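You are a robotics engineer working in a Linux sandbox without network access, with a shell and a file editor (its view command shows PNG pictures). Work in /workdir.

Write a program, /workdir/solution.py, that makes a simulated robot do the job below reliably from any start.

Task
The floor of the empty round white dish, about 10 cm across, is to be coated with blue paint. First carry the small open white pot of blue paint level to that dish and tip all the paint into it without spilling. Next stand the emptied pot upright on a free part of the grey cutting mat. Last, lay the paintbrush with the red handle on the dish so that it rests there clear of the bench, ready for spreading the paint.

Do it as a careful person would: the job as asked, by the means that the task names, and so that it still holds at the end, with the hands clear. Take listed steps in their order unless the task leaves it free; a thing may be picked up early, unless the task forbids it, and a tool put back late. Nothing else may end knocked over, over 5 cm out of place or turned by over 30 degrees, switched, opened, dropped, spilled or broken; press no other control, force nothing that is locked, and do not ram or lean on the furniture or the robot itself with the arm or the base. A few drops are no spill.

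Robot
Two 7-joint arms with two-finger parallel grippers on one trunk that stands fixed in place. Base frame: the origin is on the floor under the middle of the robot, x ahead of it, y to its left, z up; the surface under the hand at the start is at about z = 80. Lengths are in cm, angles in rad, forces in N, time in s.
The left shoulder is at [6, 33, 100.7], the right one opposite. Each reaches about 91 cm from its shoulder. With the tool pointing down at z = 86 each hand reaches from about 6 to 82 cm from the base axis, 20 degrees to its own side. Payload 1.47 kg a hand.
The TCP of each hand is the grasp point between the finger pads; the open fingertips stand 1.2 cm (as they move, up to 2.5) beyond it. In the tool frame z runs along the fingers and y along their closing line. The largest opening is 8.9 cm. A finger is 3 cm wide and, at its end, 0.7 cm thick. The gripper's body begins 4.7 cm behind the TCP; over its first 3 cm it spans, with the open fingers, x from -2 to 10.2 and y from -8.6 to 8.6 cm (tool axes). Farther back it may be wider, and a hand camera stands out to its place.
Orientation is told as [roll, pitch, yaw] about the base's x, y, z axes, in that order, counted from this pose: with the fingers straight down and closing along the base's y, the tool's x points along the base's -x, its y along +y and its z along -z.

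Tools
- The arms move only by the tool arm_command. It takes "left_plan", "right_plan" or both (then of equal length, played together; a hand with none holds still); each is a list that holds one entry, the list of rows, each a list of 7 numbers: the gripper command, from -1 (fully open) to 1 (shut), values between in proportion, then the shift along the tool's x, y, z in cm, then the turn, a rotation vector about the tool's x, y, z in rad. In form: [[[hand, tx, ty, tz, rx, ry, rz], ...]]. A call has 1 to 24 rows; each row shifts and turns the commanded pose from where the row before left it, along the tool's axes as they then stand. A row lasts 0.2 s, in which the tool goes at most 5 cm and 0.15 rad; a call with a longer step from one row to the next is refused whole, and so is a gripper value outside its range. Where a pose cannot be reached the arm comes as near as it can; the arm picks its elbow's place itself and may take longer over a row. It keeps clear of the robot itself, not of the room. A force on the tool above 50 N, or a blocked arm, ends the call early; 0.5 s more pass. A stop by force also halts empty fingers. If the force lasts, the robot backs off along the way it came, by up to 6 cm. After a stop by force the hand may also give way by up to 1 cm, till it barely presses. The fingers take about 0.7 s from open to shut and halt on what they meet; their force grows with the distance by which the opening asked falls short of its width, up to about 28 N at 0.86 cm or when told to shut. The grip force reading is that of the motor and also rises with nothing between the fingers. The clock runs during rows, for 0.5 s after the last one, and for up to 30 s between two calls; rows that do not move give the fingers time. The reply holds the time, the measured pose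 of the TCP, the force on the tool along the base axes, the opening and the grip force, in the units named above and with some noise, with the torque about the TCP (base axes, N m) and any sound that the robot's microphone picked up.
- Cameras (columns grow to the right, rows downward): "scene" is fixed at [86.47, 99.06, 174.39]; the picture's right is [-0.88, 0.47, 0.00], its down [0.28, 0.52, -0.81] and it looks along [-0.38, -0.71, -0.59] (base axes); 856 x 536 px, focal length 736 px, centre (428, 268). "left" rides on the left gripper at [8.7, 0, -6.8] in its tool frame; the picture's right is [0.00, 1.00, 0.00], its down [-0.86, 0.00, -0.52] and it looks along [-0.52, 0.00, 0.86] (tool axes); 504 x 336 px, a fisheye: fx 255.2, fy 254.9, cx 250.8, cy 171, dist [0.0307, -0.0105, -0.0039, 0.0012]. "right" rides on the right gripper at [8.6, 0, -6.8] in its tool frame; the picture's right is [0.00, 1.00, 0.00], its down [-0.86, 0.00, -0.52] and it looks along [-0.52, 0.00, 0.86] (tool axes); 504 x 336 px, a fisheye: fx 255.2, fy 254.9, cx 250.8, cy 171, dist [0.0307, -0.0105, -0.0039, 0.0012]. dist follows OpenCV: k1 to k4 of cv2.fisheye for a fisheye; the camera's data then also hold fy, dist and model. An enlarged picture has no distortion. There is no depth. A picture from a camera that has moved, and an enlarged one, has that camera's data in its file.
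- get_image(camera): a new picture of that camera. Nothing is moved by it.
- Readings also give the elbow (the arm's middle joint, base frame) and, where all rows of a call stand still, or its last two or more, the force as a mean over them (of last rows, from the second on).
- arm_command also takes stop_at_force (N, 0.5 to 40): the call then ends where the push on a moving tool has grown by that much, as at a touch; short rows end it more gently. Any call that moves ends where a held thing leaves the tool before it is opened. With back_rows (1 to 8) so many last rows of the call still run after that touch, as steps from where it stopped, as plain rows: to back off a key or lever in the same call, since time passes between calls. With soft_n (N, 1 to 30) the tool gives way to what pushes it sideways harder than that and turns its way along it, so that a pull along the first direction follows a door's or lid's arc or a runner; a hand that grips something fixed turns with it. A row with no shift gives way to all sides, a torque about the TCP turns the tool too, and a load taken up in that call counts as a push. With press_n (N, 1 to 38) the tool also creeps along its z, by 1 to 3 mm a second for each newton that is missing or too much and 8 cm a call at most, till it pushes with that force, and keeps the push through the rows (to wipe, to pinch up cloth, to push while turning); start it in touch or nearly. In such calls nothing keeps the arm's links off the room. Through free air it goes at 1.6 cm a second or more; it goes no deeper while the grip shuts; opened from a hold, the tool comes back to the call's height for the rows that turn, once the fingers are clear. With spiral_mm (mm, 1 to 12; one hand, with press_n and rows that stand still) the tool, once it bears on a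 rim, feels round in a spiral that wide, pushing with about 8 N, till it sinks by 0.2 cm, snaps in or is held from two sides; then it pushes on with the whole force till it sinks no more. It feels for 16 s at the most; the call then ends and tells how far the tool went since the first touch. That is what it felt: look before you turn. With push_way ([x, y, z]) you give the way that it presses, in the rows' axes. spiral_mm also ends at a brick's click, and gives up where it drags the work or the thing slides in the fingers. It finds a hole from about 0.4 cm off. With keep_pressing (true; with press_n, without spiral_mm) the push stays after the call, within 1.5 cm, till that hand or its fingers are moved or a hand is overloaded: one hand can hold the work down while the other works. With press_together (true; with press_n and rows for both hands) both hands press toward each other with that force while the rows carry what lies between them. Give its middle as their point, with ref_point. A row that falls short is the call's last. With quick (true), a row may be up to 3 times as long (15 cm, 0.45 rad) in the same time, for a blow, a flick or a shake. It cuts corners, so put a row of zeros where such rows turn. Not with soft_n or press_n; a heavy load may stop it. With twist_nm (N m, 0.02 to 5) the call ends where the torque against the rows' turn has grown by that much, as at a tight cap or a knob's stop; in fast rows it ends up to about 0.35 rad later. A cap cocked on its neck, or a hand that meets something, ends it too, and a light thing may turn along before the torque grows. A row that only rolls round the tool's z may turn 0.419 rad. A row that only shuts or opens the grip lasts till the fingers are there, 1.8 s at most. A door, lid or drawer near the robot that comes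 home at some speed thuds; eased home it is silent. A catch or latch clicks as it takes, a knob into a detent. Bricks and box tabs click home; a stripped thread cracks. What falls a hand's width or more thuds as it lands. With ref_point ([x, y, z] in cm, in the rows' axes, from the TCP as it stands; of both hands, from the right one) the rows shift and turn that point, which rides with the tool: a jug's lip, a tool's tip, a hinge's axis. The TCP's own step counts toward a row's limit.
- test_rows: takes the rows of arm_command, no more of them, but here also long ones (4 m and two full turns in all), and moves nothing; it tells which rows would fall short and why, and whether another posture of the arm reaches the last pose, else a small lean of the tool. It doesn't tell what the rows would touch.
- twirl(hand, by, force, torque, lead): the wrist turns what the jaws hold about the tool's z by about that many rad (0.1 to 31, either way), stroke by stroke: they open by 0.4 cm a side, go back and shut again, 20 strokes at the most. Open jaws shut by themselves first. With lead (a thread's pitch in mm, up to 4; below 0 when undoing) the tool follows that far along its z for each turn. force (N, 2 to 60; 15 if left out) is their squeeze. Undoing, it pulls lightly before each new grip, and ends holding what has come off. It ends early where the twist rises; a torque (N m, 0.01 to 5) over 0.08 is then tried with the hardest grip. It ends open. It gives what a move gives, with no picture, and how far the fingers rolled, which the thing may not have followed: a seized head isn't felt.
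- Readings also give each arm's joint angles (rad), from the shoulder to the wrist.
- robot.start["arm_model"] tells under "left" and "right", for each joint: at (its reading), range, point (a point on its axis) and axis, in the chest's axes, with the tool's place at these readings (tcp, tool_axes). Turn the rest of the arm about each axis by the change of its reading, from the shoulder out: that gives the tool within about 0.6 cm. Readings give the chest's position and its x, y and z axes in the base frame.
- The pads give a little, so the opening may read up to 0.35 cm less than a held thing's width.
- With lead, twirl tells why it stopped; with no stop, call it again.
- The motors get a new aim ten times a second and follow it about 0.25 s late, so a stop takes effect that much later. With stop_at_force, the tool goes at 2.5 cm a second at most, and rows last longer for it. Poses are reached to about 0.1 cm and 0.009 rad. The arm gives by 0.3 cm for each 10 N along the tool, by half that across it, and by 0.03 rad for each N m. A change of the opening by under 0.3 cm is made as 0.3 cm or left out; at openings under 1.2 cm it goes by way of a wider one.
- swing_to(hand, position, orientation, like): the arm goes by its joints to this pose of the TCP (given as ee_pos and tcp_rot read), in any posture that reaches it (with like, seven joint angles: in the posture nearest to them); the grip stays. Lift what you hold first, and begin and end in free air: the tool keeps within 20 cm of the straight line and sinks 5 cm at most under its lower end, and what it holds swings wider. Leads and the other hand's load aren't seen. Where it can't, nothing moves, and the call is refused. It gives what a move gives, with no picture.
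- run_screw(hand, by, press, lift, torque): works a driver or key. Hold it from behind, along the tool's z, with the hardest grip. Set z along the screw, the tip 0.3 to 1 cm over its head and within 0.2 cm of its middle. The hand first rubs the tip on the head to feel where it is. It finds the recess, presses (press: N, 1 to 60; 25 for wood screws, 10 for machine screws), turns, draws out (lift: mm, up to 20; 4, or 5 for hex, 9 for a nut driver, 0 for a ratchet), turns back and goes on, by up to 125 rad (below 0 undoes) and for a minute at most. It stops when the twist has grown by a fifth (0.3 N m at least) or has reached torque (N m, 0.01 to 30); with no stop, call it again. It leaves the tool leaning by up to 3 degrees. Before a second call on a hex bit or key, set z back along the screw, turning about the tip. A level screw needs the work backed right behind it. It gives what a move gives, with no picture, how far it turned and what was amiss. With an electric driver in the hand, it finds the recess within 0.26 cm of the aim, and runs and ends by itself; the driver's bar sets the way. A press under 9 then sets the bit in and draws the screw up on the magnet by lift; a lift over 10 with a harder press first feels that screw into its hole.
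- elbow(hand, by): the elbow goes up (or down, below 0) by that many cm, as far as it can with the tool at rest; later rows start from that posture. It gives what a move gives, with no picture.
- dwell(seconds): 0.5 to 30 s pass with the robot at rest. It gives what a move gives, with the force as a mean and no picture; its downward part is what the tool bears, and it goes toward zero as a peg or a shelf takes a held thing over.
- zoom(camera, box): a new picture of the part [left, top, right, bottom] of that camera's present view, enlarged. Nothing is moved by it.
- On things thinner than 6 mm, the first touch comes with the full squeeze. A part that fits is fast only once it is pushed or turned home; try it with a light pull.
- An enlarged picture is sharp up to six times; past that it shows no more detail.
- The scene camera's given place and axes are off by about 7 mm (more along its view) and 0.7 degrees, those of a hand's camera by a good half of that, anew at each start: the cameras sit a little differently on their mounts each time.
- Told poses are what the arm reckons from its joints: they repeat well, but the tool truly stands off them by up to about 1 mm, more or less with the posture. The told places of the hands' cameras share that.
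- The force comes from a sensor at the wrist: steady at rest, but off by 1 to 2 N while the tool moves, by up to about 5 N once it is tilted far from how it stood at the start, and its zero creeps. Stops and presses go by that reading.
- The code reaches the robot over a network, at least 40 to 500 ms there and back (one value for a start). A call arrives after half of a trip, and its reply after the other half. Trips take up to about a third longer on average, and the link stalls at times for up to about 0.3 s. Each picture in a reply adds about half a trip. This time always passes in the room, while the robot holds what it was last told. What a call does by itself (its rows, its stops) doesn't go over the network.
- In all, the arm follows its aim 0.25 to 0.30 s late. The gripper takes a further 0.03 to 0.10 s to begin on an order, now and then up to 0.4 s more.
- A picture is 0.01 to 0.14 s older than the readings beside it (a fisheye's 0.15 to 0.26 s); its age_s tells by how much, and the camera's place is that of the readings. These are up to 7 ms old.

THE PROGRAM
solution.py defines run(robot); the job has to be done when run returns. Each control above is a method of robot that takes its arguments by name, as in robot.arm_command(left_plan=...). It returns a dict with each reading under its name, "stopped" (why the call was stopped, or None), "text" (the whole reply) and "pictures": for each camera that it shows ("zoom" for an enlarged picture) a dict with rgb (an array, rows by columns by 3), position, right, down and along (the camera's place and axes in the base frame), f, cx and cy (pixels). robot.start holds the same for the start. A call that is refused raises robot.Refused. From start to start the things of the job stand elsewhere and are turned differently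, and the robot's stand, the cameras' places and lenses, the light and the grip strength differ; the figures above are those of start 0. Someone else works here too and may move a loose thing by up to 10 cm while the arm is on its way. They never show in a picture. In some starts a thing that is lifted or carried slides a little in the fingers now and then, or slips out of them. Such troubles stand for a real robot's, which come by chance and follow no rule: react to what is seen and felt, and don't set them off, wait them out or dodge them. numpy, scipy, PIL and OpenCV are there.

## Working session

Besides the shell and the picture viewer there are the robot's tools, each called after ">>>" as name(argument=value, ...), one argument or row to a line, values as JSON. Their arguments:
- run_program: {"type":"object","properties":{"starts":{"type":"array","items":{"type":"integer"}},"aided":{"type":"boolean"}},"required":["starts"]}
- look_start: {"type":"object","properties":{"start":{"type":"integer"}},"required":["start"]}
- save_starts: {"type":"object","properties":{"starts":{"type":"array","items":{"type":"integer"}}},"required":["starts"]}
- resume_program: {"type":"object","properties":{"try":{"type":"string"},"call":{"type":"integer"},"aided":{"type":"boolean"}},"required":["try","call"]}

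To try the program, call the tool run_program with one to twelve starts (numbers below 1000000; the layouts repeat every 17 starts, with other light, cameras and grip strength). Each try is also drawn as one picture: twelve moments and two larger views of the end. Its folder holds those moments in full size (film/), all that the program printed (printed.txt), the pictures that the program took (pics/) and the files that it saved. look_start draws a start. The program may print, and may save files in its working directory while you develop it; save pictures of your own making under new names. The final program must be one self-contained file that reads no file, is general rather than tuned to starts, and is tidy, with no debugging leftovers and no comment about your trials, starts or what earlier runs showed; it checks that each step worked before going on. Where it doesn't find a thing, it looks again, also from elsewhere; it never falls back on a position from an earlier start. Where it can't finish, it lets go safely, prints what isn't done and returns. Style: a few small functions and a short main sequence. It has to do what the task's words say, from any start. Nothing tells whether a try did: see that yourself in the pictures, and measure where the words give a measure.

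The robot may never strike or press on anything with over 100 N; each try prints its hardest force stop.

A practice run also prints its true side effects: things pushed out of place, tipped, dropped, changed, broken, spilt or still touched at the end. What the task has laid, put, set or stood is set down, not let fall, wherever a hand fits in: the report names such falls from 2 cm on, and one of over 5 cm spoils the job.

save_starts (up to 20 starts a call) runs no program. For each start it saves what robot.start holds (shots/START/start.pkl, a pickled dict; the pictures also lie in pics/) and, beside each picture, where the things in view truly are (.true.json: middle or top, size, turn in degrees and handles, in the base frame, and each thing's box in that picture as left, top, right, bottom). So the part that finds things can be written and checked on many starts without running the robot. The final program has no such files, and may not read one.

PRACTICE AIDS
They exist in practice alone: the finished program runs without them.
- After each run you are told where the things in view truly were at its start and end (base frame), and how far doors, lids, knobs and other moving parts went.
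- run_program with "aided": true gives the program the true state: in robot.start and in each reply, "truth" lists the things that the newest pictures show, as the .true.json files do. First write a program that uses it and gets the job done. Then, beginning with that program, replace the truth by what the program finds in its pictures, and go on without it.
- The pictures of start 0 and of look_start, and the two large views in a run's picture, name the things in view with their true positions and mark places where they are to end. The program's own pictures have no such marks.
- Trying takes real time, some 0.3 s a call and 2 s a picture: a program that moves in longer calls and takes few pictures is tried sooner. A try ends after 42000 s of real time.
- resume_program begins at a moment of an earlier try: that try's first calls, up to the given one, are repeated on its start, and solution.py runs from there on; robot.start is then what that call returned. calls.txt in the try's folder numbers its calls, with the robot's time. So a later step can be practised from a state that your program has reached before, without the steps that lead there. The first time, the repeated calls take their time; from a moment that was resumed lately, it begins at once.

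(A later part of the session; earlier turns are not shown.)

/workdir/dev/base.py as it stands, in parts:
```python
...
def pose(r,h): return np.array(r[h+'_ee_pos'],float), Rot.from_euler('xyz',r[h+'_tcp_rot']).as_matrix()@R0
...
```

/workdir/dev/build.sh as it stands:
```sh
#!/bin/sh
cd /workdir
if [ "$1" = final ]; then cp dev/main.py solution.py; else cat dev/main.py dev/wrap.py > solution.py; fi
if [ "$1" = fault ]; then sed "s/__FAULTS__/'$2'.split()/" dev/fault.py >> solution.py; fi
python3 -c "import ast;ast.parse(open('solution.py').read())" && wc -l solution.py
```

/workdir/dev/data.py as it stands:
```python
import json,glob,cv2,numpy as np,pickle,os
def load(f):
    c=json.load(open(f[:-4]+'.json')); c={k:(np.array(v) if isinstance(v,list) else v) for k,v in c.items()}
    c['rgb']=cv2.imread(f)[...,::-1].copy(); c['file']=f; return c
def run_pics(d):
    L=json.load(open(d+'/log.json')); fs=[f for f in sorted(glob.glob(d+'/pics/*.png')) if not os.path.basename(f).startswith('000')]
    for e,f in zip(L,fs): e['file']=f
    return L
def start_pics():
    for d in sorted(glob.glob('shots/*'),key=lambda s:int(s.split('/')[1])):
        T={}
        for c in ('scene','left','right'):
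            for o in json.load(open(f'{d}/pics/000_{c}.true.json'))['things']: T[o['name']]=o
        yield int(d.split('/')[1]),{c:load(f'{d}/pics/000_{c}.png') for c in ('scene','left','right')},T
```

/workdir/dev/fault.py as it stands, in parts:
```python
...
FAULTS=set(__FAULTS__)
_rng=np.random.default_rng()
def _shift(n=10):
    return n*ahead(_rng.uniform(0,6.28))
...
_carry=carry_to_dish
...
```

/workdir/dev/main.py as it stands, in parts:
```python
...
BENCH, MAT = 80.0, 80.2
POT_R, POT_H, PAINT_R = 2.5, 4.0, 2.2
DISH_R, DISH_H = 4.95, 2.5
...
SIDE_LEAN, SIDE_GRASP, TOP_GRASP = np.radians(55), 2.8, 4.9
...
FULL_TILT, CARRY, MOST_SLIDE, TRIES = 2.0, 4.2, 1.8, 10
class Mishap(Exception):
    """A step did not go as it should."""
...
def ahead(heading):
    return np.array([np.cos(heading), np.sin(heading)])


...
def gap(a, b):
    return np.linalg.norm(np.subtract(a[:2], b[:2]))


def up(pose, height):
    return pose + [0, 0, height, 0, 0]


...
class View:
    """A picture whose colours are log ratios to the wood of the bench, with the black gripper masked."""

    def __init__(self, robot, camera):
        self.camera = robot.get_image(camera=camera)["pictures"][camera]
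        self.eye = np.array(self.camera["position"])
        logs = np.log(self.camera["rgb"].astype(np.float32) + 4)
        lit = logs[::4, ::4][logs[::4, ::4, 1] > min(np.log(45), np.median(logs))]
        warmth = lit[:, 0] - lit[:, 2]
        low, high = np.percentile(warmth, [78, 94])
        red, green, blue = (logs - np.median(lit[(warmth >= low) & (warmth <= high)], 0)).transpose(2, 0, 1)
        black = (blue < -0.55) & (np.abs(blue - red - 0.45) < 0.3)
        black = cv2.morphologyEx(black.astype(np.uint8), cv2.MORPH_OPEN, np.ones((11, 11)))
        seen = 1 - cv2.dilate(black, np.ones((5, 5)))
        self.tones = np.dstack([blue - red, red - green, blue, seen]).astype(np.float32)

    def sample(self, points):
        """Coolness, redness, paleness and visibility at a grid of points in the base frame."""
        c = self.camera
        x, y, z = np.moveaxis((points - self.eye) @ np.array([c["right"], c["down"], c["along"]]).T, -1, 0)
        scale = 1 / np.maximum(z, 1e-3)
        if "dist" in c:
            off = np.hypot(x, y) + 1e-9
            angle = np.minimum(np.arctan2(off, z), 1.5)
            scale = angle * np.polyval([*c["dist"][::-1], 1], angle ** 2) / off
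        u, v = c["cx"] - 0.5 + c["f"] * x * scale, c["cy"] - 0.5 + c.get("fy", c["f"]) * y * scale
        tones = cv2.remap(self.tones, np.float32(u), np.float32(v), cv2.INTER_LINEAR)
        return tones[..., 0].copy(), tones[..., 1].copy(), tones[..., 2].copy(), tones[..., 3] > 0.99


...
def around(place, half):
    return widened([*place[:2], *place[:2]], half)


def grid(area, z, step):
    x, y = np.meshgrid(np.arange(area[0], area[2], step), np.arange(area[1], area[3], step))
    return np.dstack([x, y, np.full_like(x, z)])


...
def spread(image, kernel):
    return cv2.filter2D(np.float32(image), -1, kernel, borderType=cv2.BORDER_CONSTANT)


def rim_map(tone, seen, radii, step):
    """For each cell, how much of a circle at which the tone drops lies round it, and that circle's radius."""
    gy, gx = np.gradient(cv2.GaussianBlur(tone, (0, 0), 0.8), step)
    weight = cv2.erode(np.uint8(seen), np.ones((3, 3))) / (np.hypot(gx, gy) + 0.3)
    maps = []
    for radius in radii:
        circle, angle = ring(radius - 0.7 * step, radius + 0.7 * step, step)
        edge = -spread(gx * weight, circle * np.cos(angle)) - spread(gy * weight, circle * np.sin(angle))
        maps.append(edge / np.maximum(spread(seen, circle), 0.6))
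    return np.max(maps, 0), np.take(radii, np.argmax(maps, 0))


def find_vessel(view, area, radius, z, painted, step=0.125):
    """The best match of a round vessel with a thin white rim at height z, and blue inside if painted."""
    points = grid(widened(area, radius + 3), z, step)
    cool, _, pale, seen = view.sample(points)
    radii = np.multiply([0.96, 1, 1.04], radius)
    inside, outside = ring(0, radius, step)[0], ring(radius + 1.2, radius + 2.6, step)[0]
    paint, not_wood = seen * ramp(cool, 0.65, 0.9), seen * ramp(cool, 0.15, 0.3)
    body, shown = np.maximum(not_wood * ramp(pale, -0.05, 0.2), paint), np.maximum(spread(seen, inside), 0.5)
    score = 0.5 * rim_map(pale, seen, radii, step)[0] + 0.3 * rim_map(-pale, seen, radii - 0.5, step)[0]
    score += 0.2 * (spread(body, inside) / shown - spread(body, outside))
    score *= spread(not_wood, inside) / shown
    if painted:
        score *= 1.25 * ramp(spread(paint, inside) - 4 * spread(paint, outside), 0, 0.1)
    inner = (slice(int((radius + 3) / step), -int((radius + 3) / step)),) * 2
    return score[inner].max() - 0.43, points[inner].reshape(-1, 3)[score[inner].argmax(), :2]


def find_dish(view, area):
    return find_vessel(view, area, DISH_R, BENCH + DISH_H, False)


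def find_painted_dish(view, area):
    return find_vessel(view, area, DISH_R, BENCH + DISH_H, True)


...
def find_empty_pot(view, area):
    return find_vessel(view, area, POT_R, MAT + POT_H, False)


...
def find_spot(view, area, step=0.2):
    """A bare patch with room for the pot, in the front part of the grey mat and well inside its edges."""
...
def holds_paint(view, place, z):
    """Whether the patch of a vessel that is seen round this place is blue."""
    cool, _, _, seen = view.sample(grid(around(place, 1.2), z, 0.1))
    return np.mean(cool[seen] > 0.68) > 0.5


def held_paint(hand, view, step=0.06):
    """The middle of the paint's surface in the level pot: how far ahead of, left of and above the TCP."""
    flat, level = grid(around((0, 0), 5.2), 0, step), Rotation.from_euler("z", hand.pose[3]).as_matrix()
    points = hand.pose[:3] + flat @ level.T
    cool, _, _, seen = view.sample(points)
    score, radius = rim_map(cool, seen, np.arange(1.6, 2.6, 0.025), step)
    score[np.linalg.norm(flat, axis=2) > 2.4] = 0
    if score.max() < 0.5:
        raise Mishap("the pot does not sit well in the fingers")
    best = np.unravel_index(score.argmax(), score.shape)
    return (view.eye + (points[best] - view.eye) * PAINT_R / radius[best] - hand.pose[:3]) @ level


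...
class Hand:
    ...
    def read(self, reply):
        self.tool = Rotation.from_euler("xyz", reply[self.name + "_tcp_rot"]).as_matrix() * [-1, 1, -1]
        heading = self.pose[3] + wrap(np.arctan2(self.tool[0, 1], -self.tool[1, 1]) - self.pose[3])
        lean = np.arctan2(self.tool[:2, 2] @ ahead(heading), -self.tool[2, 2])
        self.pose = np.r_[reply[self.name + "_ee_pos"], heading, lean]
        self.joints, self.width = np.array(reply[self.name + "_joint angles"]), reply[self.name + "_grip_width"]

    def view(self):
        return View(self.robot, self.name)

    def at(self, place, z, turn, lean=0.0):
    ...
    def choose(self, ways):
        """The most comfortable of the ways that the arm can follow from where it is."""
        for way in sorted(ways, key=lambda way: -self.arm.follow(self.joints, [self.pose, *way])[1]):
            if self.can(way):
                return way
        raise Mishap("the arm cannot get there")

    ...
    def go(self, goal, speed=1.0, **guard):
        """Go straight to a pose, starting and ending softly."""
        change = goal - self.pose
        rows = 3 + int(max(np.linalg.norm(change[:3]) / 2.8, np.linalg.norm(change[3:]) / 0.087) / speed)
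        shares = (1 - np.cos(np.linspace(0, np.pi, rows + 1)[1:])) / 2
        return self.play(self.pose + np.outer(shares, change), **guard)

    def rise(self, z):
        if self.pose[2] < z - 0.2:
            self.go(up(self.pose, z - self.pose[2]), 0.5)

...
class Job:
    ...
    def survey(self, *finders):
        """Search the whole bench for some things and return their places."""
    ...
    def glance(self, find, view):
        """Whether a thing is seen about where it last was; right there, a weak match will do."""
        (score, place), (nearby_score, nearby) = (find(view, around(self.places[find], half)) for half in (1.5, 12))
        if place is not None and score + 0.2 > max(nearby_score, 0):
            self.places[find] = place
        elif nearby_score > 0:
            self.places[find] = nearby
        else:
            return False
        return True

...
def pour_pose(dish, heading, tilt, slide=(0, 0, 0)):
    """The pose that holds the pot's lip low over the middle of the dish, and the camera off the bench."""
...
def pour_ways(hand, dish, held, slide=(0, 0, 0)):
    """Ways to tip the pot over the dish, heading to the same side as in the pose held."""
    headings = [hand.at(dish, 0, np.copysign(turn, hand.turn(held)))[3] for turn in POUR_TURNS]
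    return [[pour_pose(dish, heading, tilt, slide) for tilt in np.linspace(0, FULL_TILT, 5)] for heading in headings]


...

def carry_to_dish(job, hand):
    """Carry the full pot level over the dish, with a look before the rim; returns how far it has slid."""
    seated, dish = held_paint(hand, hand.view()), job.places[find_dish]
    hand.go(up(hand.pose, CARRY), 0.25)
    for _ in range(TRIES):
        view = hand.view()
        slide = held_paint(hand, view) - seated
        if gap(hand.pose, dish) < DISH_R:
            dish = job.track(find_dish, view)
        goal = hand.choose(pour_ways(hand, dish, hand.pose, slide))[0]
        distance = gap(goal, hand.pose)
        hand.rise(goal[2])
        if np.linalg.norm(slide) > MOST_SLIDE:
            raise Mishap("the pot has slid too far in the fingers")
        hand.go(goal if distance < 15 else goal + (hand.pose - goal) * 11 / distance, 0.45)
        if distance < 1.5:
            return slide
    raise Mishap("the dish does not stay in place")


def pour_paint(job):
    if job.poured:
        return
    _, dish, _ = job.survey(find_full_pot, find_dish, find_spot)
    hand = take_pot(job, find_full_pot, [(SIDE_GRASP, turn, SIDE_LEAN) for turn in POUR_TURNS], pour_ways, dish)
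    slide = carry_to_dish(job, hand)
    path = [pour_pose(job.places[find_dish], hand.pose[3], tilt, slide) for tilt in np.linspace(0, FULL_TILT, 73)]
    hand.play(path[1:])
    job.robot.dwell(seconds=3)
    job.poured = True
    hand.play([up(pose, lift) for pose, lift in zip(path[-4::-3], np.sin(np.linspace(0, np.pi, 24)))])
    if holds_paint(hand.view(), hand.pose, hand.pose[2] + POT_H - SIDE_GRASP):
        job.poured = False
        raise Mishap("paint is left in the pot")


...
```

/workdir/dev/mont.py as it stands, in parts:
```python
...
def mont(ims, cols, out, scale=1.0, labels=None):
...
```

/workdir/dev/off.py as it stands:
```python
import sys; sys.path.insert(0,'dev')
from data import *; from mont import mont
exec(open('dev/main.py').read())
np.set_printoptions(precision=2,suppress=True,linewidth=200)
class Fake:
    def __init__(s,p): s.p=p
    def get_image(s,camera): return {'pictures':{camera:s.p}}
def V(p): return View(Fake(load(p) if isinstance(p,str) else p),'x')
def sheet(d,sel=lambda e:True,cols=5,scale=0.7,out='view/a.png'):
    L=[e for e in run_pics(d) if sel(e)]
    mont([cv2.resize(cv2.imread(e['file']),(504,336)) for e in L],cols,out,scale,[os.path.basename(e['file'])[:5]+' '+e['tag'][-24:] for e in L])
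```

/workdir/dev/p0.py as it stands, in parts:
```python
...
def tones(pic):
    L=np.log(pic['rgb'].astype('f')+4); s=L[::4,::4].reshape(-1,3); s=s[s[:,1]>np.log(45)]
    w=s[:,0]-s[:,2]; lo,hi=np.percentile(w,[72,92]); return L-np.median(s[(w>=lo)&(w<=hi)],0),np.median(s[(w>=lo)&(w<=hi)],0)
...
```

View /workdir/view/a.png

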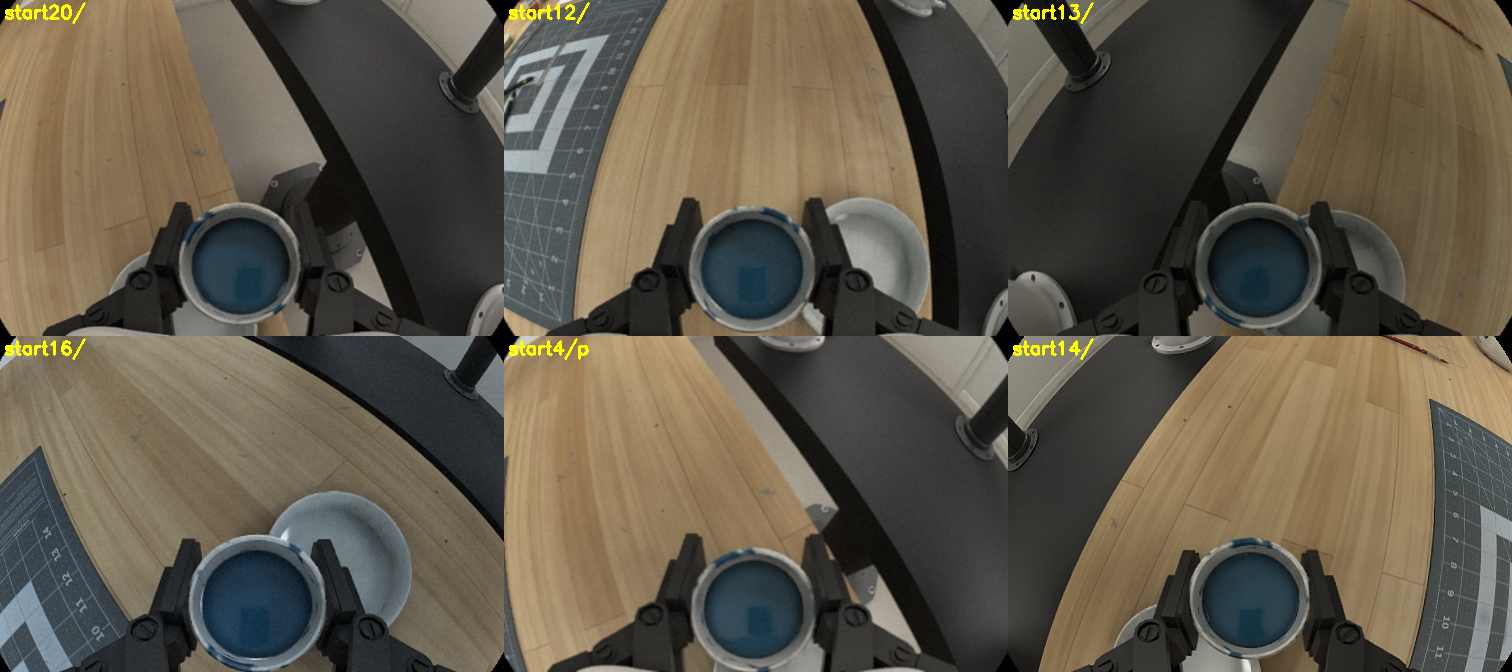

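```bash
cd /workdir; cat > /tmp/p.py <<'E'
s=open('dev/main.py').read()
def rep(a,b):
    global s
    assert s.count(a)==1,(s.count(a),a)
    s=s.replace(a,b)
def between(a,b,new):
    global s
    i=s.index(a); j=s.index(b,i)
    s=s[:i]+new+s[j:]
rep('''    """A picture whose colours are log ratios to the wood of the bench, with the black gripper masked."""

    def __init__(self, robot, camera):''','''    """A picture whose colours are log ratios to the bench's wood; the gripper and a held pot are masked."""

    def __init__(self, robot, camera, held_pot=None):''')
rep('''        self.eye = np.array(self.camera["position"])
''','''        self.eye, self.held_pot = np.array(self.camera["position"]), held_pot
''')
rep('''        return tones[..., 0].copy(), tones[..., 1].copy(), tones[..., 2].copy(), tones[..., 3] > 0.99
''','''        seen = tones[..., 3] > 0.99
        if self.held_pot is not None:
            rays = (points - self.eye) / np.linalg.norm(points - self.eye, axis=2, keepdims=True)
            seen &= np.linalg.norm(np.cross(rays, self.held_pot - self.eye), axis=2) > POT_R + 0.4
        return tones[..., 0].copy(), tones[..., 1].copy(), tones[..., 2].copy(), seen
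''')
rep('''    cool, _, _, seen = view.sample(points)
    score, radius = rim_map(cool, seen, np.arange(1.6, 2.6, 0.025), step)''','''    cool = view.sample(points)[0]
    score, radius = rim_map(cool, np.ones_like(cool), np.arange(1.6, 2.6, 0.025), step)''')
rep('''    cool, _, _, seen = view.sample(grid(around(place, 1.2), z, 0.1))
    return np.mean(cool[seen] > 0.68) > 0.5''','''    return np.mean(view.sample(grid(around(place, 1.2), z, 0.1))[0] > 0.68) > 0.5''')
rep('''        return View(self.robot, self.name)
''','''        holds_pot = self.taken is not None and self.width > POT_R
        return View(self.robot, self.name, up(self.pose, POT_H - SIDE_GRASP)[:3] if holds_pot else None)
''')
open('dev/main.py','w').write(s)
E
python3 /tmp/p.py; sed -i "s/^def V(p): .*/def V(p,held=None): return View(Fake(load(p) if isinstance(p,str) else p),'x',held)/" dev/off.py
cat > /tmp/a.py <<'E'
exec(open('dev/off.py').read())
T=[];F=[]
for d in sorted(glob.glob('runs/0*')):
  if not os.path.exists(d+'/log.json') or d<'runs/009': continue
  for e in run_pics(d):
    if e['tag'].endswith('carry_to_dish') and 'white dish' in e['all']:
        p=np.array(e['all']['white dish']['centre']); h=e['hands'][e['cam']]
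        if h[0][2]<85: continue
        c=np.array(h[0][:2])+2.2*ahead(h[1][2]+np.pi)
        row=[]
        for held in (None,np.add(h[0],[0,0,1.2])):
            v=V(e['file'],held); s,pl=find_dish(v,around(c,1.5)); s2,pl2=find_dish(v,around(c,12)); row+=[s,gap(pl,p),s2,gap(pl2,p)]
        (T if gap(c,p)<1.8 else F).append((d[5:],os.path.basename(e['file']),round(gap(c,p),1),np.array(row)))
print('true',len(T)); A=np.array([t[3] for t in T]); print(A.min(0),np.median(A,0),A.max(0))
for t in sorted(T,key=lambda t:t[3][4])[:6]: print(t)
print('false',len(F))
for t in sorted(F,key=lambda t:-t[3][4])[:8]: print(t)
print('false wide')
for t in sorted([f for f in F if f[3][7]>1.5],key=lambda t:-t[3][6])[:5]: print(t)
E
python3 /tmp/a.py
```

```text
true 34
[-0.02  0.16 -0.02  0.16 -0.35  0.12 -0.35  0.12] [ 0.07  0.41  0.07  0.41 -0.22  0.44 -0.21  0.48] [ 0.22  1.11  0.22  1.11  0.04  0.82  0.04 14.08]
('012_start6', '032_left.png', np.float64(1.1), array([ 0.2 ,  0.24,  0.2 ,  0.24, -0.35,  0.48, -0.35,  0.48]))
('014_start6', '032_left.png', np.float64(1.0), array([ 0.2 ,  0.16,  0.2 ,  0.16, -0.34,  0.27, -0.34,  0.27]))
('012_start24', '060_right.png', np.float64(0.8), array([ 0.14,  0.66,  0.14,  0.66, -0.34,  0.58, -0.3 , 12.84]))
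('010_start12', '031_left.png', np.float64(0.6), array([ 0.14,  0.18,  0.14,  0.18, -0.31,  0.81, -0.31,  0.81]))
('014_start12', '031_left.png', np.float64(0.6), array([-0.02,  0.79, -0.02,  0.79, -0.3 ,  0.82, -0.3 ,  0.82]))
('011_start4', '128_left.png', np.float64(0.4), array([ 0.04,  0.17,  0.04,  0.17, -0.3 ,  0.65, -0.3 ,  0.65]))
false 70
('011_start10', '044_left.png', np.float64(5.4), array([-0.1 ,  6.59,  0.13,  0.39, -0.31,  3.27,  0.3 ,  0.39]))
('015_start15', '036_left.png', np.float64(7.0), array([-0.34,  7.8 ,  0.19,  0.35, -0.36,  4.86,  0.24,  0.35]))
('015_start14', '032_right.png', np.float64(5.5), array([-0.19,  5.44,  0.1 ,  0.65, -0.36,  3.42,  0.24,  0.72]))
('015_start20', '032_left.png', np.float64(15.1), array([-0.2 , 15.1 , -0.17, 10.37, -0.37, 17.14, -0.17, 10.37]))
('012_start26', '064_left.png', np.float64(16.3), array([-0.14, 16.31, -0.14, 16.31, -0.37, 18.27, -0.27, 32.02]))
('012_start26', '027_left.png', np.float64(16.0), array([-0.2 , 16.31, -0.2 , 16.31, -0.37, 17.12, -0.28, 31.97]))
('015_start20', '035_left.png', np.float64(7.5), array([-0.19,  6.68, -0.12,  4.74, -0.38,  9.68, -0.18, 16.36]))
('012_start4', '134_right.png', np.float64(8.3), array([-0.17,  8.76,  0.26,  0.29, -0.38,  6.33,  0.26,  0.29]))
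false wide
('015_start20', '028_left.png', np.float64(18.8), array([-0.2 , 18.56, -0.13, 13.66, -0.38, 20.69, -0.13, 13.66]))
('014_start20', '027_left.png', np.float64(18.7), array([-0.2 , 18.91, -0.13, 13.57, -0.38, 20.6 , -0.13, 13.57]))
('012_start20', '027_left.png', np.float64(18.8), array([-0.2 , 18.89, -0.13, 13.99, -0.39, 20.69, -0.13, 13.99]))
('011_start3', '042_left.png', np.float64(18.4), array([-0.13, 17.96, -0.13, 17.96, -0.39, 20.26, -0.13, 13.3 ]))
('015_start20', '032_left.png', np.float64(15.1), array([-0.2 , 15.1 , -0.17, 10.37, -0.37, 17.14, -0.17, 10.37]))
```

```bash
cd /workdir; cat > /tmp/a.py <<'E'
exec(open('dev/off.py').read())
src=open('dev/main.py').read()
i=src.index('def rim_map'); j=src.index('def find_dish')
D=[]
for d in sorted(glob.glob('runs/0*')):
  if not os.path.exists(d+'/log.json') or d<'runs/009': continue
  for e in run_pics(d):
    if e['tag'].endswith('carry_to_dish') and 'white dish' in e['all']:
        p=np.array(e['all']['white dish']['centre']); h=e['hands'][e['cam']]
        if h[0][2]<85: continue
        c=np.array(h[0][:2])+2.2*ahead(h[1][2]+np.pi)
        D.append((d[5:],os.path.basename(e['file']),p,c,V(e['file'],np.add(h[0],[0,0,1.2]))))
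for f1,f2 in ((0.4,0.25),(0.3,0.15),(0.25,0.1)):
    exec(src[i:j].replace('circle), 0.6)',f'circle), {f1})').replace('inside), 0.5)',f'inside), {f2})'))
    T=[];F=[];W=[];O=[]
    for d,f,p,c,v in D:
        s,pl=find_dish(v,around(c,1.5)); s2,pl2=find_dish(v,around(c,12))
        if gap(c,p)<1.8:
            T.append((round(s,2),round(gap(pl,p),2),d,f)); O.append(max(find_dish(v,around(p[:2]+4*ahead(a),1.5))[0] for a in np.arange(8)*np.pi/4))
        else: F.append((round(s,2),d,f))
        if gap(pl2,p)>1.5: W.append((round(s2,2),d,f))
    print(f1,f2,'true',[t[0] for t in sorted(T)][:8],'med',np.median([t[0] for t in T]),'err max',max(t[1] for t in T),'false',[t[0] for t in sorted(F)[::-1]][:4],'off4',np.sort(O)[-3:],'wide',sorted(W)[::-1][:3])
ims=[cv2.imread('runs/'+'/pics/'.join(t[2:])) for t in sorted(T)[:6]]
mont(ims,3,'view/a.png',1,[t[2] for t in sorted(T)[:6]])
E
python3 /tmp/a.py | sed 's/np.float[0-9]*//g'
```

```text
0.4 0.25 true [(-0.18), (-0.16), (-0.15), (-0.06), (-0.03), (-0.02), (-0.02), (-0.01)] med 0.16 err max 0.82 false [(-0.27), (-0.3), (-0.31), (-0.31)] off4 [-0.25 -0.24 -0.19] wide [((-0.11), '015_start20', '028_left.png'), ((-0.11), '014_start20', '027_left.png'), ((-0.11), '012_start20', '027_left.png')]
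0.3 0.15 true [(0.04), (0.1), (0.1), (0.16), (0.16), (0.16), (0.17), (0.18)] med 0.235 err max 0.83 false [(-0.22), (-0.25), (-0.25), (-0.27)] off4 [-0.24 -0.22 -0.16] wide [((-0.03), '012_start24', '056_right.png'), ((-0.09), '015_start20', '032_left.png'), ((-0.11), '015_start20', '028_left.png')]
0.25 0.1 true [(0.16), (0.16), (0.16), (0.17), (0.18), (0.18), (0.18), (0.19)] med 0.235 err max 0.85 false [(-0.2), (-0.23), (-0.23), (-0.27)] off4 [-0.21 -0.19 -0.16] wide [((0.02), '012_start24', '056_right.png'), ((-0.08), '015_start20', '032_left.png'), ((-0.1), '011_start10', '040_left.png')]
```

View /workdir/view/a.png

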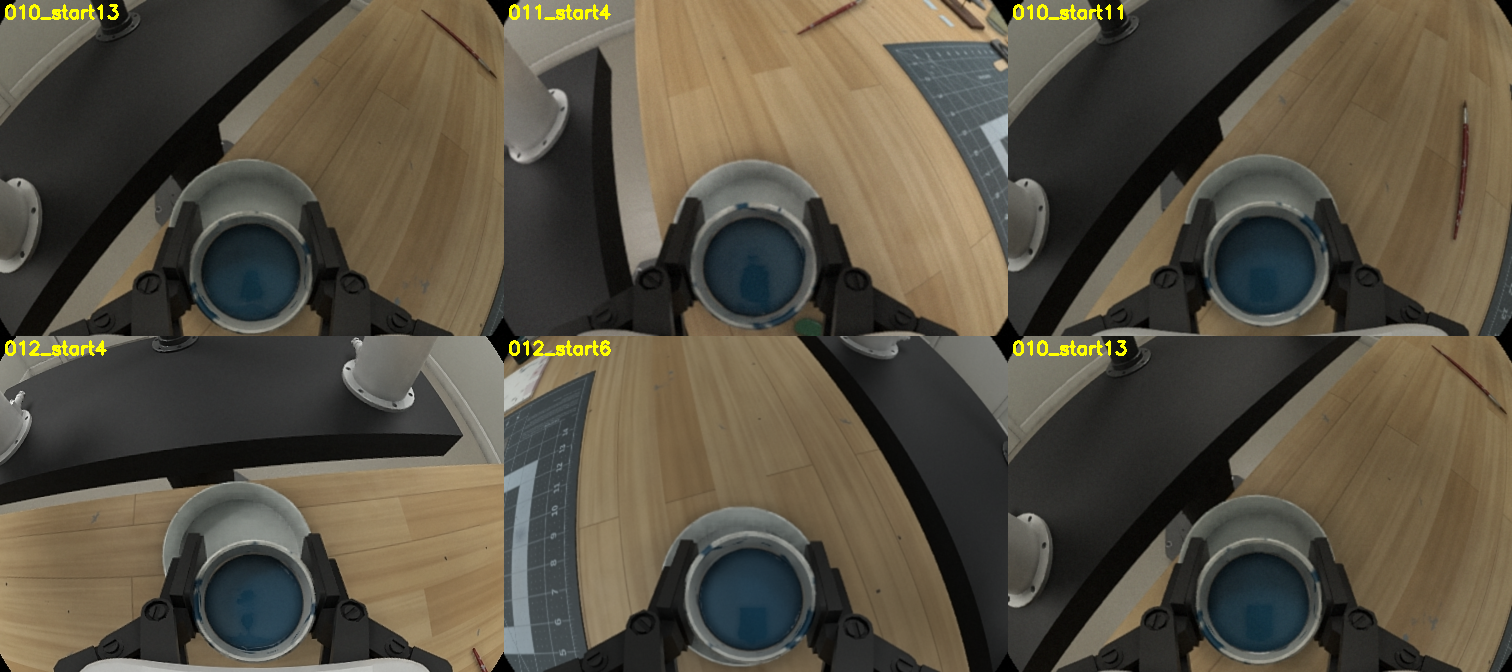

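```bash
cd /workdir; cat > /tmp/p.py <<'E'
s=open('dev/main.py').read()
def rep(a,b):
    global s
    assert s.count(a)==1,(s.count(a),a)
    s=s.replace(a,b)
def between(a,b,new):
    global s
    i=s.index(a); j=s.index(b,i)
    s=s[:i]+new+s[j:]
rep("def rim_map(tone, seen, radii, step):","def rim_map(tone, seen, radii, step, least_seen=0.6):")
rep("np.maximum(spread(seen, circle), 0.6))","np.maximum(spread(seen, circle), least_seen))")
rep("def find_vessel(view, area, radius, z, painted, step=0.125):","def find_vessel(view, area, radius, z, painted, least_seen=0.6, step=0.125):")
rep("np.maximum(spread(seen, inside), 0.5)","np.maximum(spread(seen, inside), least_seen - 0.1)")
rep('''    score = 0.5 * rim_map(pale, seen, radii, step)[0] + 0.3 * rim_map(-pale, seen, radii - 0.5, step)[0]
''','''    score = 0.5 * rim_map(pale, seen, radii, step, least_seen)[0]
    score += 0.3 * rim_map(-pale, seen, radii - 0.5, step, least_seen)[0]
''')
rep('''def find_painted_dish(view, area):''','''def find_dish_under_pot(view, area):
    return find_vessel(view, area, DISH_R, BENCH + DISH_H, False, 0.22)


def find_painted_dish(view, area):''')
rep("score + 0.2 > max(nearby_score, 0)","score + 0.12 > max(nearby_score, 0)")
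between('def carry_to_dish(job, hand):','def pour_paint(job):','''def carry_to_dish(job, hand, dish):
    """Carry the full pot level till the dish is seen right under it; returns that place and the pot's slide."""
    seated = held_paint(hand, hand.view())
    hand.go(up(hand.pose, CARRY), 0.25)
    for _ in range(TRIES):
        view, score = hand.view(), 0
        slide = held_paint(hand, view) - seated
        if gap(hand.pose, dish) < DISH_R:
            score, place = find_dish_under_pot(view, around(dish, 2.5))
            dish = place if score > 0 else job.survey(find_dish)[0]
        goal = hand.choose(pour_ways(hand, dish, hand.pose, slide))[0]
        distance = gap(goal, hand.pose)
        hand.rise(goal[2])
        if np.linalg.norm(slide) > MOST_SLIDE:
            raise Mishap("the pot has slid too far in the fingers")
        hand.go(goal if distance < 15 else goal + (hand.pose - goal) * 11 / distance, 0.45)
        if score > 0 and distance < 1.5:
            return dish, slide
    raise Mishap("the dish is not seen under the pot")


''')
rep('''    slide = carry_to_dish(job, hand)
    path = [pour_pose(job.places[find_dish], hand.pose[3], tilt, slide) for tilt in np.linspace(0, FULL_TILT, 73)]
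''','''    dish, slide = carry_to_dish(job, hand, dish)
    path = [pour_pose(dish, hand.pose[3], tilt, slide) for tilt in np.linspace(0, FULL_TILT, 73)]
''')
open('dev/main.py','w').write(s)
s=open('dev/fault.py').read()
between('def carry_to_dish','_play=','''def carry_to_dish(job,hand,dish):
    if 'dish' in FAULTS:
        FAULTS.discard('dish'); d=_shift(_rng.uniform(2,10)); dish=dish+d; print('  FAULT dish',d.round(1))
    return _carry(job,hand,dish)
''')
open('dev/fault.py','w').write(s)
E
python3 /tmp/p.py; awk 'length>120' dev/main.py; dev/build.sh fault "dish dish2"
```

```text
    body, shown = np.maximum(not_wood * ramp(pale, -0.05, 0.2), paint), np.maximum(spread(seen, inside), least_seen - 0.1)
754 solution.py
```

>>> run_program(
  starts=[20,12,13,16,4,14,1,2],
  aided=true,
)

```text
start 20: the program ran to its end; ended at 153 s after 81 calls; force stops 0; side effects: none; picture: runs/016_start20/film.png
truly, at the start (base frame, cm): blue paint pot middle [34.7, -3.3, 82.0], turned 68.0 degrees; white dish middle [36.6, 13.3, 81.2], turned 26.0 degrees; cutting mat top [74.0, 5.0, 80.2], turned -90.0 degrees; red paintbrush middle [42.5, 29.2, 80.3], turned 116.0 degrees
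truly, at the end (base frame, cm): blue paint pot middle [67.8, -10.8, 82.2], turned 128.0 degrees; white dish middle [36.6, 13.3, 81.2], turned 26.0 degrees; cutting mat top [74.0, 5.0, 80.2], turned -90.0 degrees; red paintbrush middle [36.1, 13.5, 82.7], turned 90.0 degrees
truly, parts that move: tweezers leg turns from 4 (shut) to 0 (open) degrees: 4.2 at the start, 4.2 to 4.2 on the way, 4.2 at the end
  FAULT dish [1.9 2.3]
  held pot 30.9 pour_paint/carry_to_dish/carry_to_dish [-0.8 -0.   0.3] 0
  FAULT dish2 [ 2.4 -8.6]
  held ush 130.0 lay_brush/put_across [-0.1  0.1  2.1] 0
Done.

start 12: the program ran to its end; ended at 239 s after 131 calls; force stops 0; side effects: none; picture: runs/016_start12/film.png
truly, at the start (base frame, cm): blue paint pot middle [31.7, 5.9, 82.0], turned -8.0 degrees; white dish middle [32.1, 21.7, 81.2], turned -155.0 degrees; cutting mat top [69.0, 5.0, 80.2], turned -90.0 degrees; red paintbrush middle [43.4, 47.7, 80.3], turned -103.0 degrees; mixer power button middle [72.3, 63.2, 84.2], slid to -0.0 (shut 0.0, open 0.2); mixer cup top [77.5, 65.0, 88.0], turned -90.0 degrees
truly, at the end (base frame, cm): blue paint pot middle [64.4, -11.1, 82.2], turned 14.0 degrees; white dish middle [32.1, 21.7, 81.2], turned -155.0 degrees; cutting mat top [69.0, 5.0, 80.2], turned -90.0 degrees; red paintbrush middle [32.7, 22.2, 82.8], turned -146.0 degrees
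truly, parts that move: mixer power button slides from 0 (shut) to 2 (open) mm: -0 at the start, -0 to -0 on the way, -0 at the end; tweezers leg turns from 4 (shut) to 0 (open) degrees: 4.2 at the start, 4.2 to 4.2 on the way, 4.2 at the end; holder arm turns from -100 (shut) to 100 (open) degrees: 0 at the start, 0 to 0 on the way, 0 at the end; holder clip turns from 0 (shut) to 26 (open) degrees: -0 at the start, -0 to -0 on the way, -0 at the end
  FAULT dish [1.9 7. ]
  held pot 33.4 pour_paint/carry_to_dish/carry_to_dish [-0.7  0.   0.3] 0
  stop 83.1 stand_pot stopped in row 23 (left hand): the held thing left the tool; the comma
stand_pot: the thing slipped out of the fingers
stand_pot: the thing is not where it was seen
  FAULT dish2 [-6.7  2.2]
  held ush 217.9 lay_brush/put_across [ 0.1 -0.   2.1] 1
Done.

start 13: the program ran to its end; ended at 304 s after 208 calls; force stops 0; side effects: none; picture: runs/016_start13/film.png
truly, at the start (base frame, cm): blue paint pot middle [46.7, -8.8, 82.0], turned 39.0 degrees; white dish middle [30.5, -14.6, 81.2], turned -54.0 degrees; cutting mat top [69.0, 5.0, 80.2], turned -90.0 degrees; red paintbrush middle [40.9, 28.9, 80.3], turned -22.0 degrees; lilac tape piece middle [66.2, -23.1, 80.7], its own corners [[64.0, -21.4, 81.3], [64.1, -25.0, 81.2], [68.6, -24.8, 80.6], [68.4, -21.2, 80.6]], 100% lying open
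truly, at the end (base frame, cm): blue paint pot middle [61.3, 20.1, 82.2], turned 46.0 degrees; white dish middle [30.5, -14.6, 81.2], turned -55.0 degrees; cutting mat top [69.0, 5.0, 80.2], turned -90.0 degrees; red paintbrush middle [30.3, -14.4, 82.8], turned -78.0 degrees
truly, parts that move: tweezers leg turns from 4 (shut) to 0 (open) degrees: 4.2 at the start, 4.2 to 4.2 on the way, 4.2 at the end; airbrush trigger slides from 0 (shut) to 4 (open) mm: -0 at the start, -0 to -0 on the way, -0 at the end; holder arm turns from -100 (shut) to 100 (open) degrees: 0 at the start, 0 to 0 on the way, 0 at the end; holder clip turns from 0 (shut) to 26 (open) degrees: -0 at the start, -0 to -0 on the way, -0 at the end
  FAULT dish [-6.7 -3.1]
  held pot 27.8 pour_paint/carry_to_dish/carry_to_dish [-0.7 -0.1  0.4] 0
  stop 30.2 carry_to_dish/carry_to_dish stopped in row 9 (right hand): the held thing left the tool; the comma
pour_paint: the thing slipped out of the fingers
  stop 62.0 carry_to_dish/carry_to_dish stopped in row 9 (right hand): the held thing left the tool; the comma
pour_paint: the thing slipped out of the fingers
  held pot 101.1 pour_paint/carry_to_dish/carry_to_dish [-2.4  0.1  1.6] 3
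pour_paint: the pot has slid too far in the fingers
  held pot 144.9 pour_paint/carry_to_dish/carry_to_dish [-0.8  0.   0.3] 0
  held pot 147.7 pour_paint/carry_to_dish/carry_to_dish [-2.7 -0.   1.8] 0
pour_paint: the pot has slid too far in the fingers
  held pot 185.2 pour_paint/carry_to_dish/carry_to_dish [-0.8 -0.1  0.3] 0
  held pot 193.9 pour_paint/carry_to_dish/carry_to_dish [-1.2 -0.   0.3] 3
  held pot 228.5 stand_pot [-1.7  0.  -0.5] 12
  FAULT dish2 [ 4.3 -7.6]
  held ush 279.3 lay_brush/put_across [ 0.  -0.   2.2] 1
Done.

start 16: the program ran to its end; ended at 154 s after 83 calls; force stops 0; side effects: none; picture: runs/016_start16/film.png
truly, at the start (base frame, cm): blue paint pot middle [38.3, -17.7, 82.0], turned -167.0 degrees; white dish middle [40.5, 0.1, 81.2], turned 131.0 degrees; cutting mat top [69.0, -5.0, 80.2], turned -90.0 degrees; red paintbrush middle [44.0, 16.9, 80.3], turned -36.0 degrees
truly, at the end (base frame, cm): blue paint pot middle [63.2, -22.0, 82.2], turned -134.0 degrees; white dish middle [40.5, 0.1, 81.2], turned 131.0 degrees; cutting mat top [69.0, -5.0, 80.2], turned -90.0 degrees; red paintbrush middle [40.2, 0.2, 82.8], turned -57.0 degrees
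truly, parts that move: tweezers leg turns from 4 (shut) to 0 (open) degrees: 4.2 at the start, 4.2 to 4.2 on the way, 4.2 at the end
  FAULT dish [-0.8  6.7]
  held pot 31.2 pour_paint/carry_to_dish/carry_to_dish [-0.6 -0.1  0.5] 0
  FAULT dish2 [-5.7 -2.7]
  held ush 133.5 lay_brush/put_across [-0.5 -0.1  2.1] 1
Done.

start 4: the program ran to its end; ended at 189 s after 115 calls; force stops 0; side effects: none; picture: runs/016_start4/film.png
truly, at the start (base frame, cm): blue paint pot middle [41.5, -10.1, 82.0], turned 36.0 degrees; white dish middle [31.4, 8.4, 81.2], turned -143.0 degrees; cutting mat top [69.0, 0.0, 80.2], turned -90.0 degrees; red paintbrush middle [51.3, 31.4, 80.3], turned 25.0 degrees; steel rule middle [68.5, -10.0, 80.2], turned -90.0 degrees
truly, at the end (base frame, cm): blue paint pot middle [62.3, -16.8, 82.2], turned 73.0 degrees; white dish middle [31.4, 8.4, 81.2], turned -143.0 degrees; cutting mat top [69.0, 0.0, 80.2], turned -90.0 degrees; red paintbrush middle [31.4, 8.3, 82.7], turned -16.0 degrees
truly, parts that move: tweezers leg turns from 4 (shut) to 0 (open) degrees: 4.2 at the start, 4.2 to 4.2 on the way, 4.2 at the end; holder arm turns from -100 (shut) to 100 (open) degrees: 0 at the start, 0 to 0 on the way, 0 at the end; mixer power button slides from 0 (shut) to 2 (open) mm: -0 at the start, -0 to -0 on the way, -0 at the end; holder clip turns from 0 (shut) to 26 (open) degrees: -0 at the start, -0 to -0 on the way, -0 at the end
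  FAULT dish [2.1 4.9]
  held pot 27.4 pour_paint/carry_to_dish/carry_to_dish [-0.8  0.1  0.3] 0
  held pot 34.3 pour_paint/carry_to_dish/carry_to_dish [-1.1  0.1  0.3] 2
  held pot 43.3 pour_paint/carry_to_dish/carry_to_dish [-1.5  0.2  0.2] 5
  stop 74.8 stand_pot stopped in row 19 (left hand): the held thing left the tool; the comma
stand_pot: the thing slipped out of the fingers
  held pot 116.9 stand_pot [-1.   0.   0.1] 0
  FAULT dish2 [2.7 8.7]
  held ush 168.0 lay_brush/put_across [-0.6 -0.   2.2] 1
Done.

start 14: the program ran to its end; ended at 165 s after 88 calls; force stops 0; side effects: none; picture: runs/016_start14/film.png
truly, at the start (base frame, cm): blue paint pot middle [43.3, -38.8, 82.0], turned -147.0 degrees; white dish middle [32.9, -11.6, 81.2], turned -107.0 degrees; cutting mat top [64.0, 0.0, 80.2], turned -90.0 degrees; red paintbrush middle [45.2, 38.0, 80.3], turned -2.0 degrees; lilac tape piece middle [61.2, -28.1, 80.7], its own corners [[59.0, -26.4, 81.3], [59.1, -30.0, 81.2], [63.6, -29.8, 80.6], [63.4, -26.2, 80.6]], 100% lying open
truly, at the end (base frame, cm): blue paint pot middle [55.2, -15.3, 82.2], turned -138.0 degrees; white dish middle [32.9, -11.6, 81.2], turned -107.0 degrees; cutting mat top [64.0, 0.0, 80.2], turned -90.0 degrees; red paintbrush middle [32.8, -11.4, 82.8], turned -68.0 degrees; airbrush trigger middle [71.0, -45.8, 94.3], slid to -0.0 (shut 0.0, open 0.4); lilac tape piece middle [61.1, -37.8, 80.7], its own corners [[58.9, -36.1, 81.3], [59.0, -39.7, 81.3], [63.5, -39.5, 80.6], [63.3, -35.9, 80.6]], 100% lying open; mixer power button middle [67.3, 58.2, 84.2], slid to -0.0 (shut 0.0, open 0.2)
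truly, parts that move: mixer power button slides from 0 (shut) to 2 (open) mm: -0 at the start, -0 to -0 on the way, -0 at the end; tweezers leg turns from 4 (shut) to 0 (open) degrees: 4.2 at the start, 4.2 to 4.2 on the way, 4.2 at the end; airbrush power button slides from 0 (shut) to 2 (open) mm: -0 at the start, -0 to -0 on the way, -0 at the end; airbrush trigger slides from 0 (shut) to 4 (open) mm: -0 at the start, -0 to -0 on the way, -0 at the end; holder arm turns from -100 (shut) to 100 (open) degrees: 0 at the start, 0 to 0 on the way, 0 at the end
  FAULT dish [-2.  -8.8]
  held pot 33.1 pour_paint/carry_to_dish/carry_to_dish [-0.5  0.2  0.7] 0
  FAULT dish2 [-5.3  1.9]
  held ush 142.8 lay_brush/put_across [-0.2 -0.1  2.2] 1
Done.

start 1: the program ran to its end; ended at 181 s after 90 calls; force stops 0; side effects: none; picture: runs/016_start1/film.png
truly, at the start (base frame, cm): blue paint pot middle [37.4, -23.5, 82.0], turned -49.0 degrees; white dish middle [50.1, -3.2, 81.2], turned 179.0 degrees; cutting mat top [74.0, 0.0, 80.2], turned -90.0 degrees; red paintbrush middle [47.9, 44.7, 80.3], turned 171.0 degrees
truly, at the end (base frame, cm): blue paint pot middle [77.4, -14.2, 82.2], turned 13.0 degrees; white dish middle [50.1, -3.2, 81.2], turned 179.0 degrees; cutting mat top [74.0, 0.0, 80.2], turned -90.0 degrees; red paintbrush middle [50.0, -3.6, 82.8], turned 115.0 degrees
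truly, parts that move: tweezers leg turns from 4 (shut) to 0 (open) degrees: 4.2 at the start, 4.2 to 4.2 on the way, 4.2 at the end; mixer power button slides from 0 (shut) to 2 (open) mm: -0 at the start, -0 to -0 on the way, -0 at the end; holder arm turns from -100 (shut) to 100 (open) degrees: 0 at the start, 0 to 0 on the way, 0 at the end; airbrush power button slides from 0 (shut) to 2 (open) mm: -0 at the start, -0 to -0 on the way, -0 at the end
  FAULT dish [-2.5  0.2]
  held pot 35.0 pour_paint/carry_to_dish/carry_to_dish [-0.7 -0.   0.3] 0
  held pot 81.3 pour_paint [-0.6  0.1 -0.1] 1
  held pot 86.9 stand_pot [-1.2  0.1 -1. ] 6
  FAULT dish2 [ 3.6 -9.1]
  held ush 153.1 lay_brush/put_across [0.4 0.1 2.2] 1
Done.

start 2: the program ran to its end; ended at 157 s after 89 calls; force stops 0; side effects: none; picture: runs/016_start2/film.png
truly, at the start (base frame, cm): blue paint pot middle [47.0, -24.9, 82.0], turned 105.0 degrees; white dish middle [30.9, -11.9, 81.2], turned -138.0 degrees; cutting mat top [69.0, 0.0, 80.2], turned -90.0 degrees; red paintbrush middle [41.3, 16.2, 80.3], turned 77.0 degrees
truly, at the end (base frame, cm): blue paint pot middle [61.4, -14.7, 82.2], turned 66.0 degrees; white dish middle [30.9, -11.9, 81.2], turned -138.0 degrees; cutting mat top [69.0, 0.0, 80.2], turned -90.0 degrees; red paintbrush middle [30.5, -12.5, 82.8], turned 41.0 degrees
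truly, parts that move: airbrush trigger slides from 0 (shut) to 4 (open) mm: -0 at the start, -0 to -0 on the way, -0 at the end; tweezers leg turns from 4 (shut) to 0 (open) degrees: 4.2 at the start, 4.2 to 4.2 on the way, 4.2 at the end
  FAULT dish [-8.8 -4.4]
  held pot 30.1 pour_paint/carry_to_dish/carry_to_dish [-0.4  0.   0.6] 0
  FAULT dish2 [-1.  -7.6]
  held ush 135.8 lay_brush/put_across [0.2 0.  2.2] 1
Done.
```

```bash
cd /workdir; cat > /tmp/a.py <<'E'
exec(open('dev/off.py').read())
A=[]
for d in (1,12,16):
  L=run_pics(f'runs/016_start{d}')
  for e in L:
    if e['tag'] in('stand_pot',) or 'stand_pot/take_pot' in e['tag'] and d==12 or e['clock']<1 and d==1:
        h=e['hands'][e['cam']]; m=np.array(e['all']['cutting mat']['centre'] if 'centre' in e['all']['cutting mat'] else e['all']['cutting mat']['top'])
        held=np.add(h[0],[0,0,1.2]) if h[2]<5.3 else None
        c=m[:2]+[-8,-16]; v=V(e['file'],held)
        print(d,os.path.basename(e['file']),e['tag'],np.round(h[0],1),e['all']['blue paint pot']['centre'],m,find_spot(v,around(c,1.5)),find_spot(v,around(c,12)),find_spot(V(e['file']),around(c,12)))
        if 'take_pot' in e['tag']: print('     ',find_empty_pot(v,around(e['all']['blue paint pot']['centre'],1.5)),find_empty_pot(v,around(e['all']['blue paint pot']['centre'],12)))
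        A.append(e)
mont([cv2.imread(e['file']) for e in A],5,'view/a.png',0.75,[e['file'][9:17]+os.path.basename(e['file']) for e in A])
E
python3 /tmp/a.py | sed 's/np.float[0-9]*//g;s/array//g'
```

```text
1 001_right.png survey/survey [ 37.4 -11.8 109.8] [37.4, -23.5, 82.0] [74.   0.  80.2] ((1.0), ([ 67.1, -17.9])) ((1.0), ([ 67.2, -16.8])) ((1.0), ([ 67.2, -16.8]))
1 002_left.png survey/survey [ 33.6  20.2 114.2] [37.4, -23.5, 82.0] [74.   0.  80.2] ((-0.20000029), ([ 65.7, -16.7])) ((-0.080001354), ([ 65.8, -16.6])) ((-0.080001354), ([ 65.8, -16.6]))
1 056_left.png stand_pot [65.9 -4.1 87. ] [65.7, -2.6, 86.6] [74.   0.  80.2] ((-0.20000029), ([ 65.3, -16.7])) ((0.8694587), ([ 77.8, -14.2])) ((1.0), ([ 66.4, -15.6]))
1 065_left.png stand_pot [ 78.  -15.4  91.9] [77.4, -14.2, 82.2] [74.   0.  80.2] ((-4.4), ([ 61.3, -21.7])) ((-0.04248047), ([ 79.2, -19.4])) ((-0.04248047), ([ 79.2, -19.4]))
12 073_right.png stand_pot/take_pot/home_in [59.6  4.2 97. ] [59.2, 4.6, 82.2] [69.   5.  80.2] ((-1.2000003), ([ 64.9, -13.3])) ((0.70000005), ([ 73.4, -11.2])) ((0.70000005), ([ 73.4, -11.2]))
      ((0.21978146), ([59.58,  4.35])) ((0.21978146), ([59.58,  4.35]))
12 077_right.png stand_pot/take_pot/home_in [59.6  4.3 88. ] [59.2, 4.6, 82.2] [69.   5.  80.2] ((0.19565868), ([ 63.3, -11.7])) ((0.5), ([ 64.4, -11.4])) ((0.5), ([ 64.4, -11.4]))
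      ((0.043811828), ([59.58,  4.35])) ((0.043811828), ([59.58,  4.35]))
12 082_right.png stand_pot/take_pot/home_in [59.6  4.3 83. ] [59.2, 4.6, 82.2] [69.   5.  80.2] (0, None) ((-6.8), ([ 41., -31.])) ((-6.8), ([ 41., -31.]))
      ((-0.20680445), ([59.58,  4.35])) ((-0.15220919), ([64.83,  9.47]))
12 096_right.png stand_pot/take_pot/home_in [59.5  4.4 97. ] [59.2, 4.6, 82.2] [69.   5.  80.2] ((-1.2000003), ([ 64.7, -13.3])) ((0.70000005), ([ 73.4, -11.4])) ((0.70000005), ([ 73.4, -11.4]))
      ((0.22680998), ([59.58,  4.35])) ((0.22680998), ([59.58,  4.35]))
12 099_right.png stand_pot/take_pot/home_in [59.7  4.4 88. ] [59.2, 4.6, 82.2] [69.   5.  80.2] ((0.19999981), ([ 63.3, -11.7])) ((0.47999954), ([ 64.4, -11.2])) ((0.47999954), ([ 64.4, -11.2]))
      ((0.06839022), ([59.58,  4.35])) ((0.06839022), ([59.58,  4.35]))
12 104_right.png stand_pot/take_pot/home_in [59.5  4.4 83. ] [59.2, 4.6, 82.2] [69.   5.  80.2] (0, None) ((-6.8), ([ 41., -31.])) ((-6.8), ([ 41., -31.]))
      ((-0.10056192), ([59.45,  4.35])) ((-0.10056192), ([59.45,  4.35]))
12 113_right.png stand_pot [53.4 -2.9 87.2] [53.2, -2.7, 86.4] [69.   5.  80.2] ((0.3593788), ([ 63.3, -11.9])) ((1.0), ([ 64.8, -11.2])) ((1.0), ([ 62.2, -11.2]))
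12 121_right.png stand_pot [ 64.6 -11.3  92. ] [64.4, -11.1, 82.2] [69.   5.  80.2] ((-2.30062), ([ 65.9, -12.1])) ((0.3000002), ([ 72.4, -15.6])) ((0.3000002), ([ 72.4, -15.6]))
16 057_left.png stand_pot [61.3 -8.6 86.9] [61.3, -8.7, 86.1] [69.  -5.  80.2] ((0.75751925), ([ 62.9, -21.9])) ((0.7999997), ([ 60.4, -22. ])) ((1.0), ([ 60.6, -21.8]))
16 067_left.png stand_pot [ 63.1 -21.8  92. ] [63.2, -22.0, 82.2] [69.  -5.  80.2] ((-2.2818604), ([ 59.5, -24.5])) ((-2.2424808), ([ 59.6, -24.6])) ((-2.2424808), ([ 59.6, -24.6]))
```

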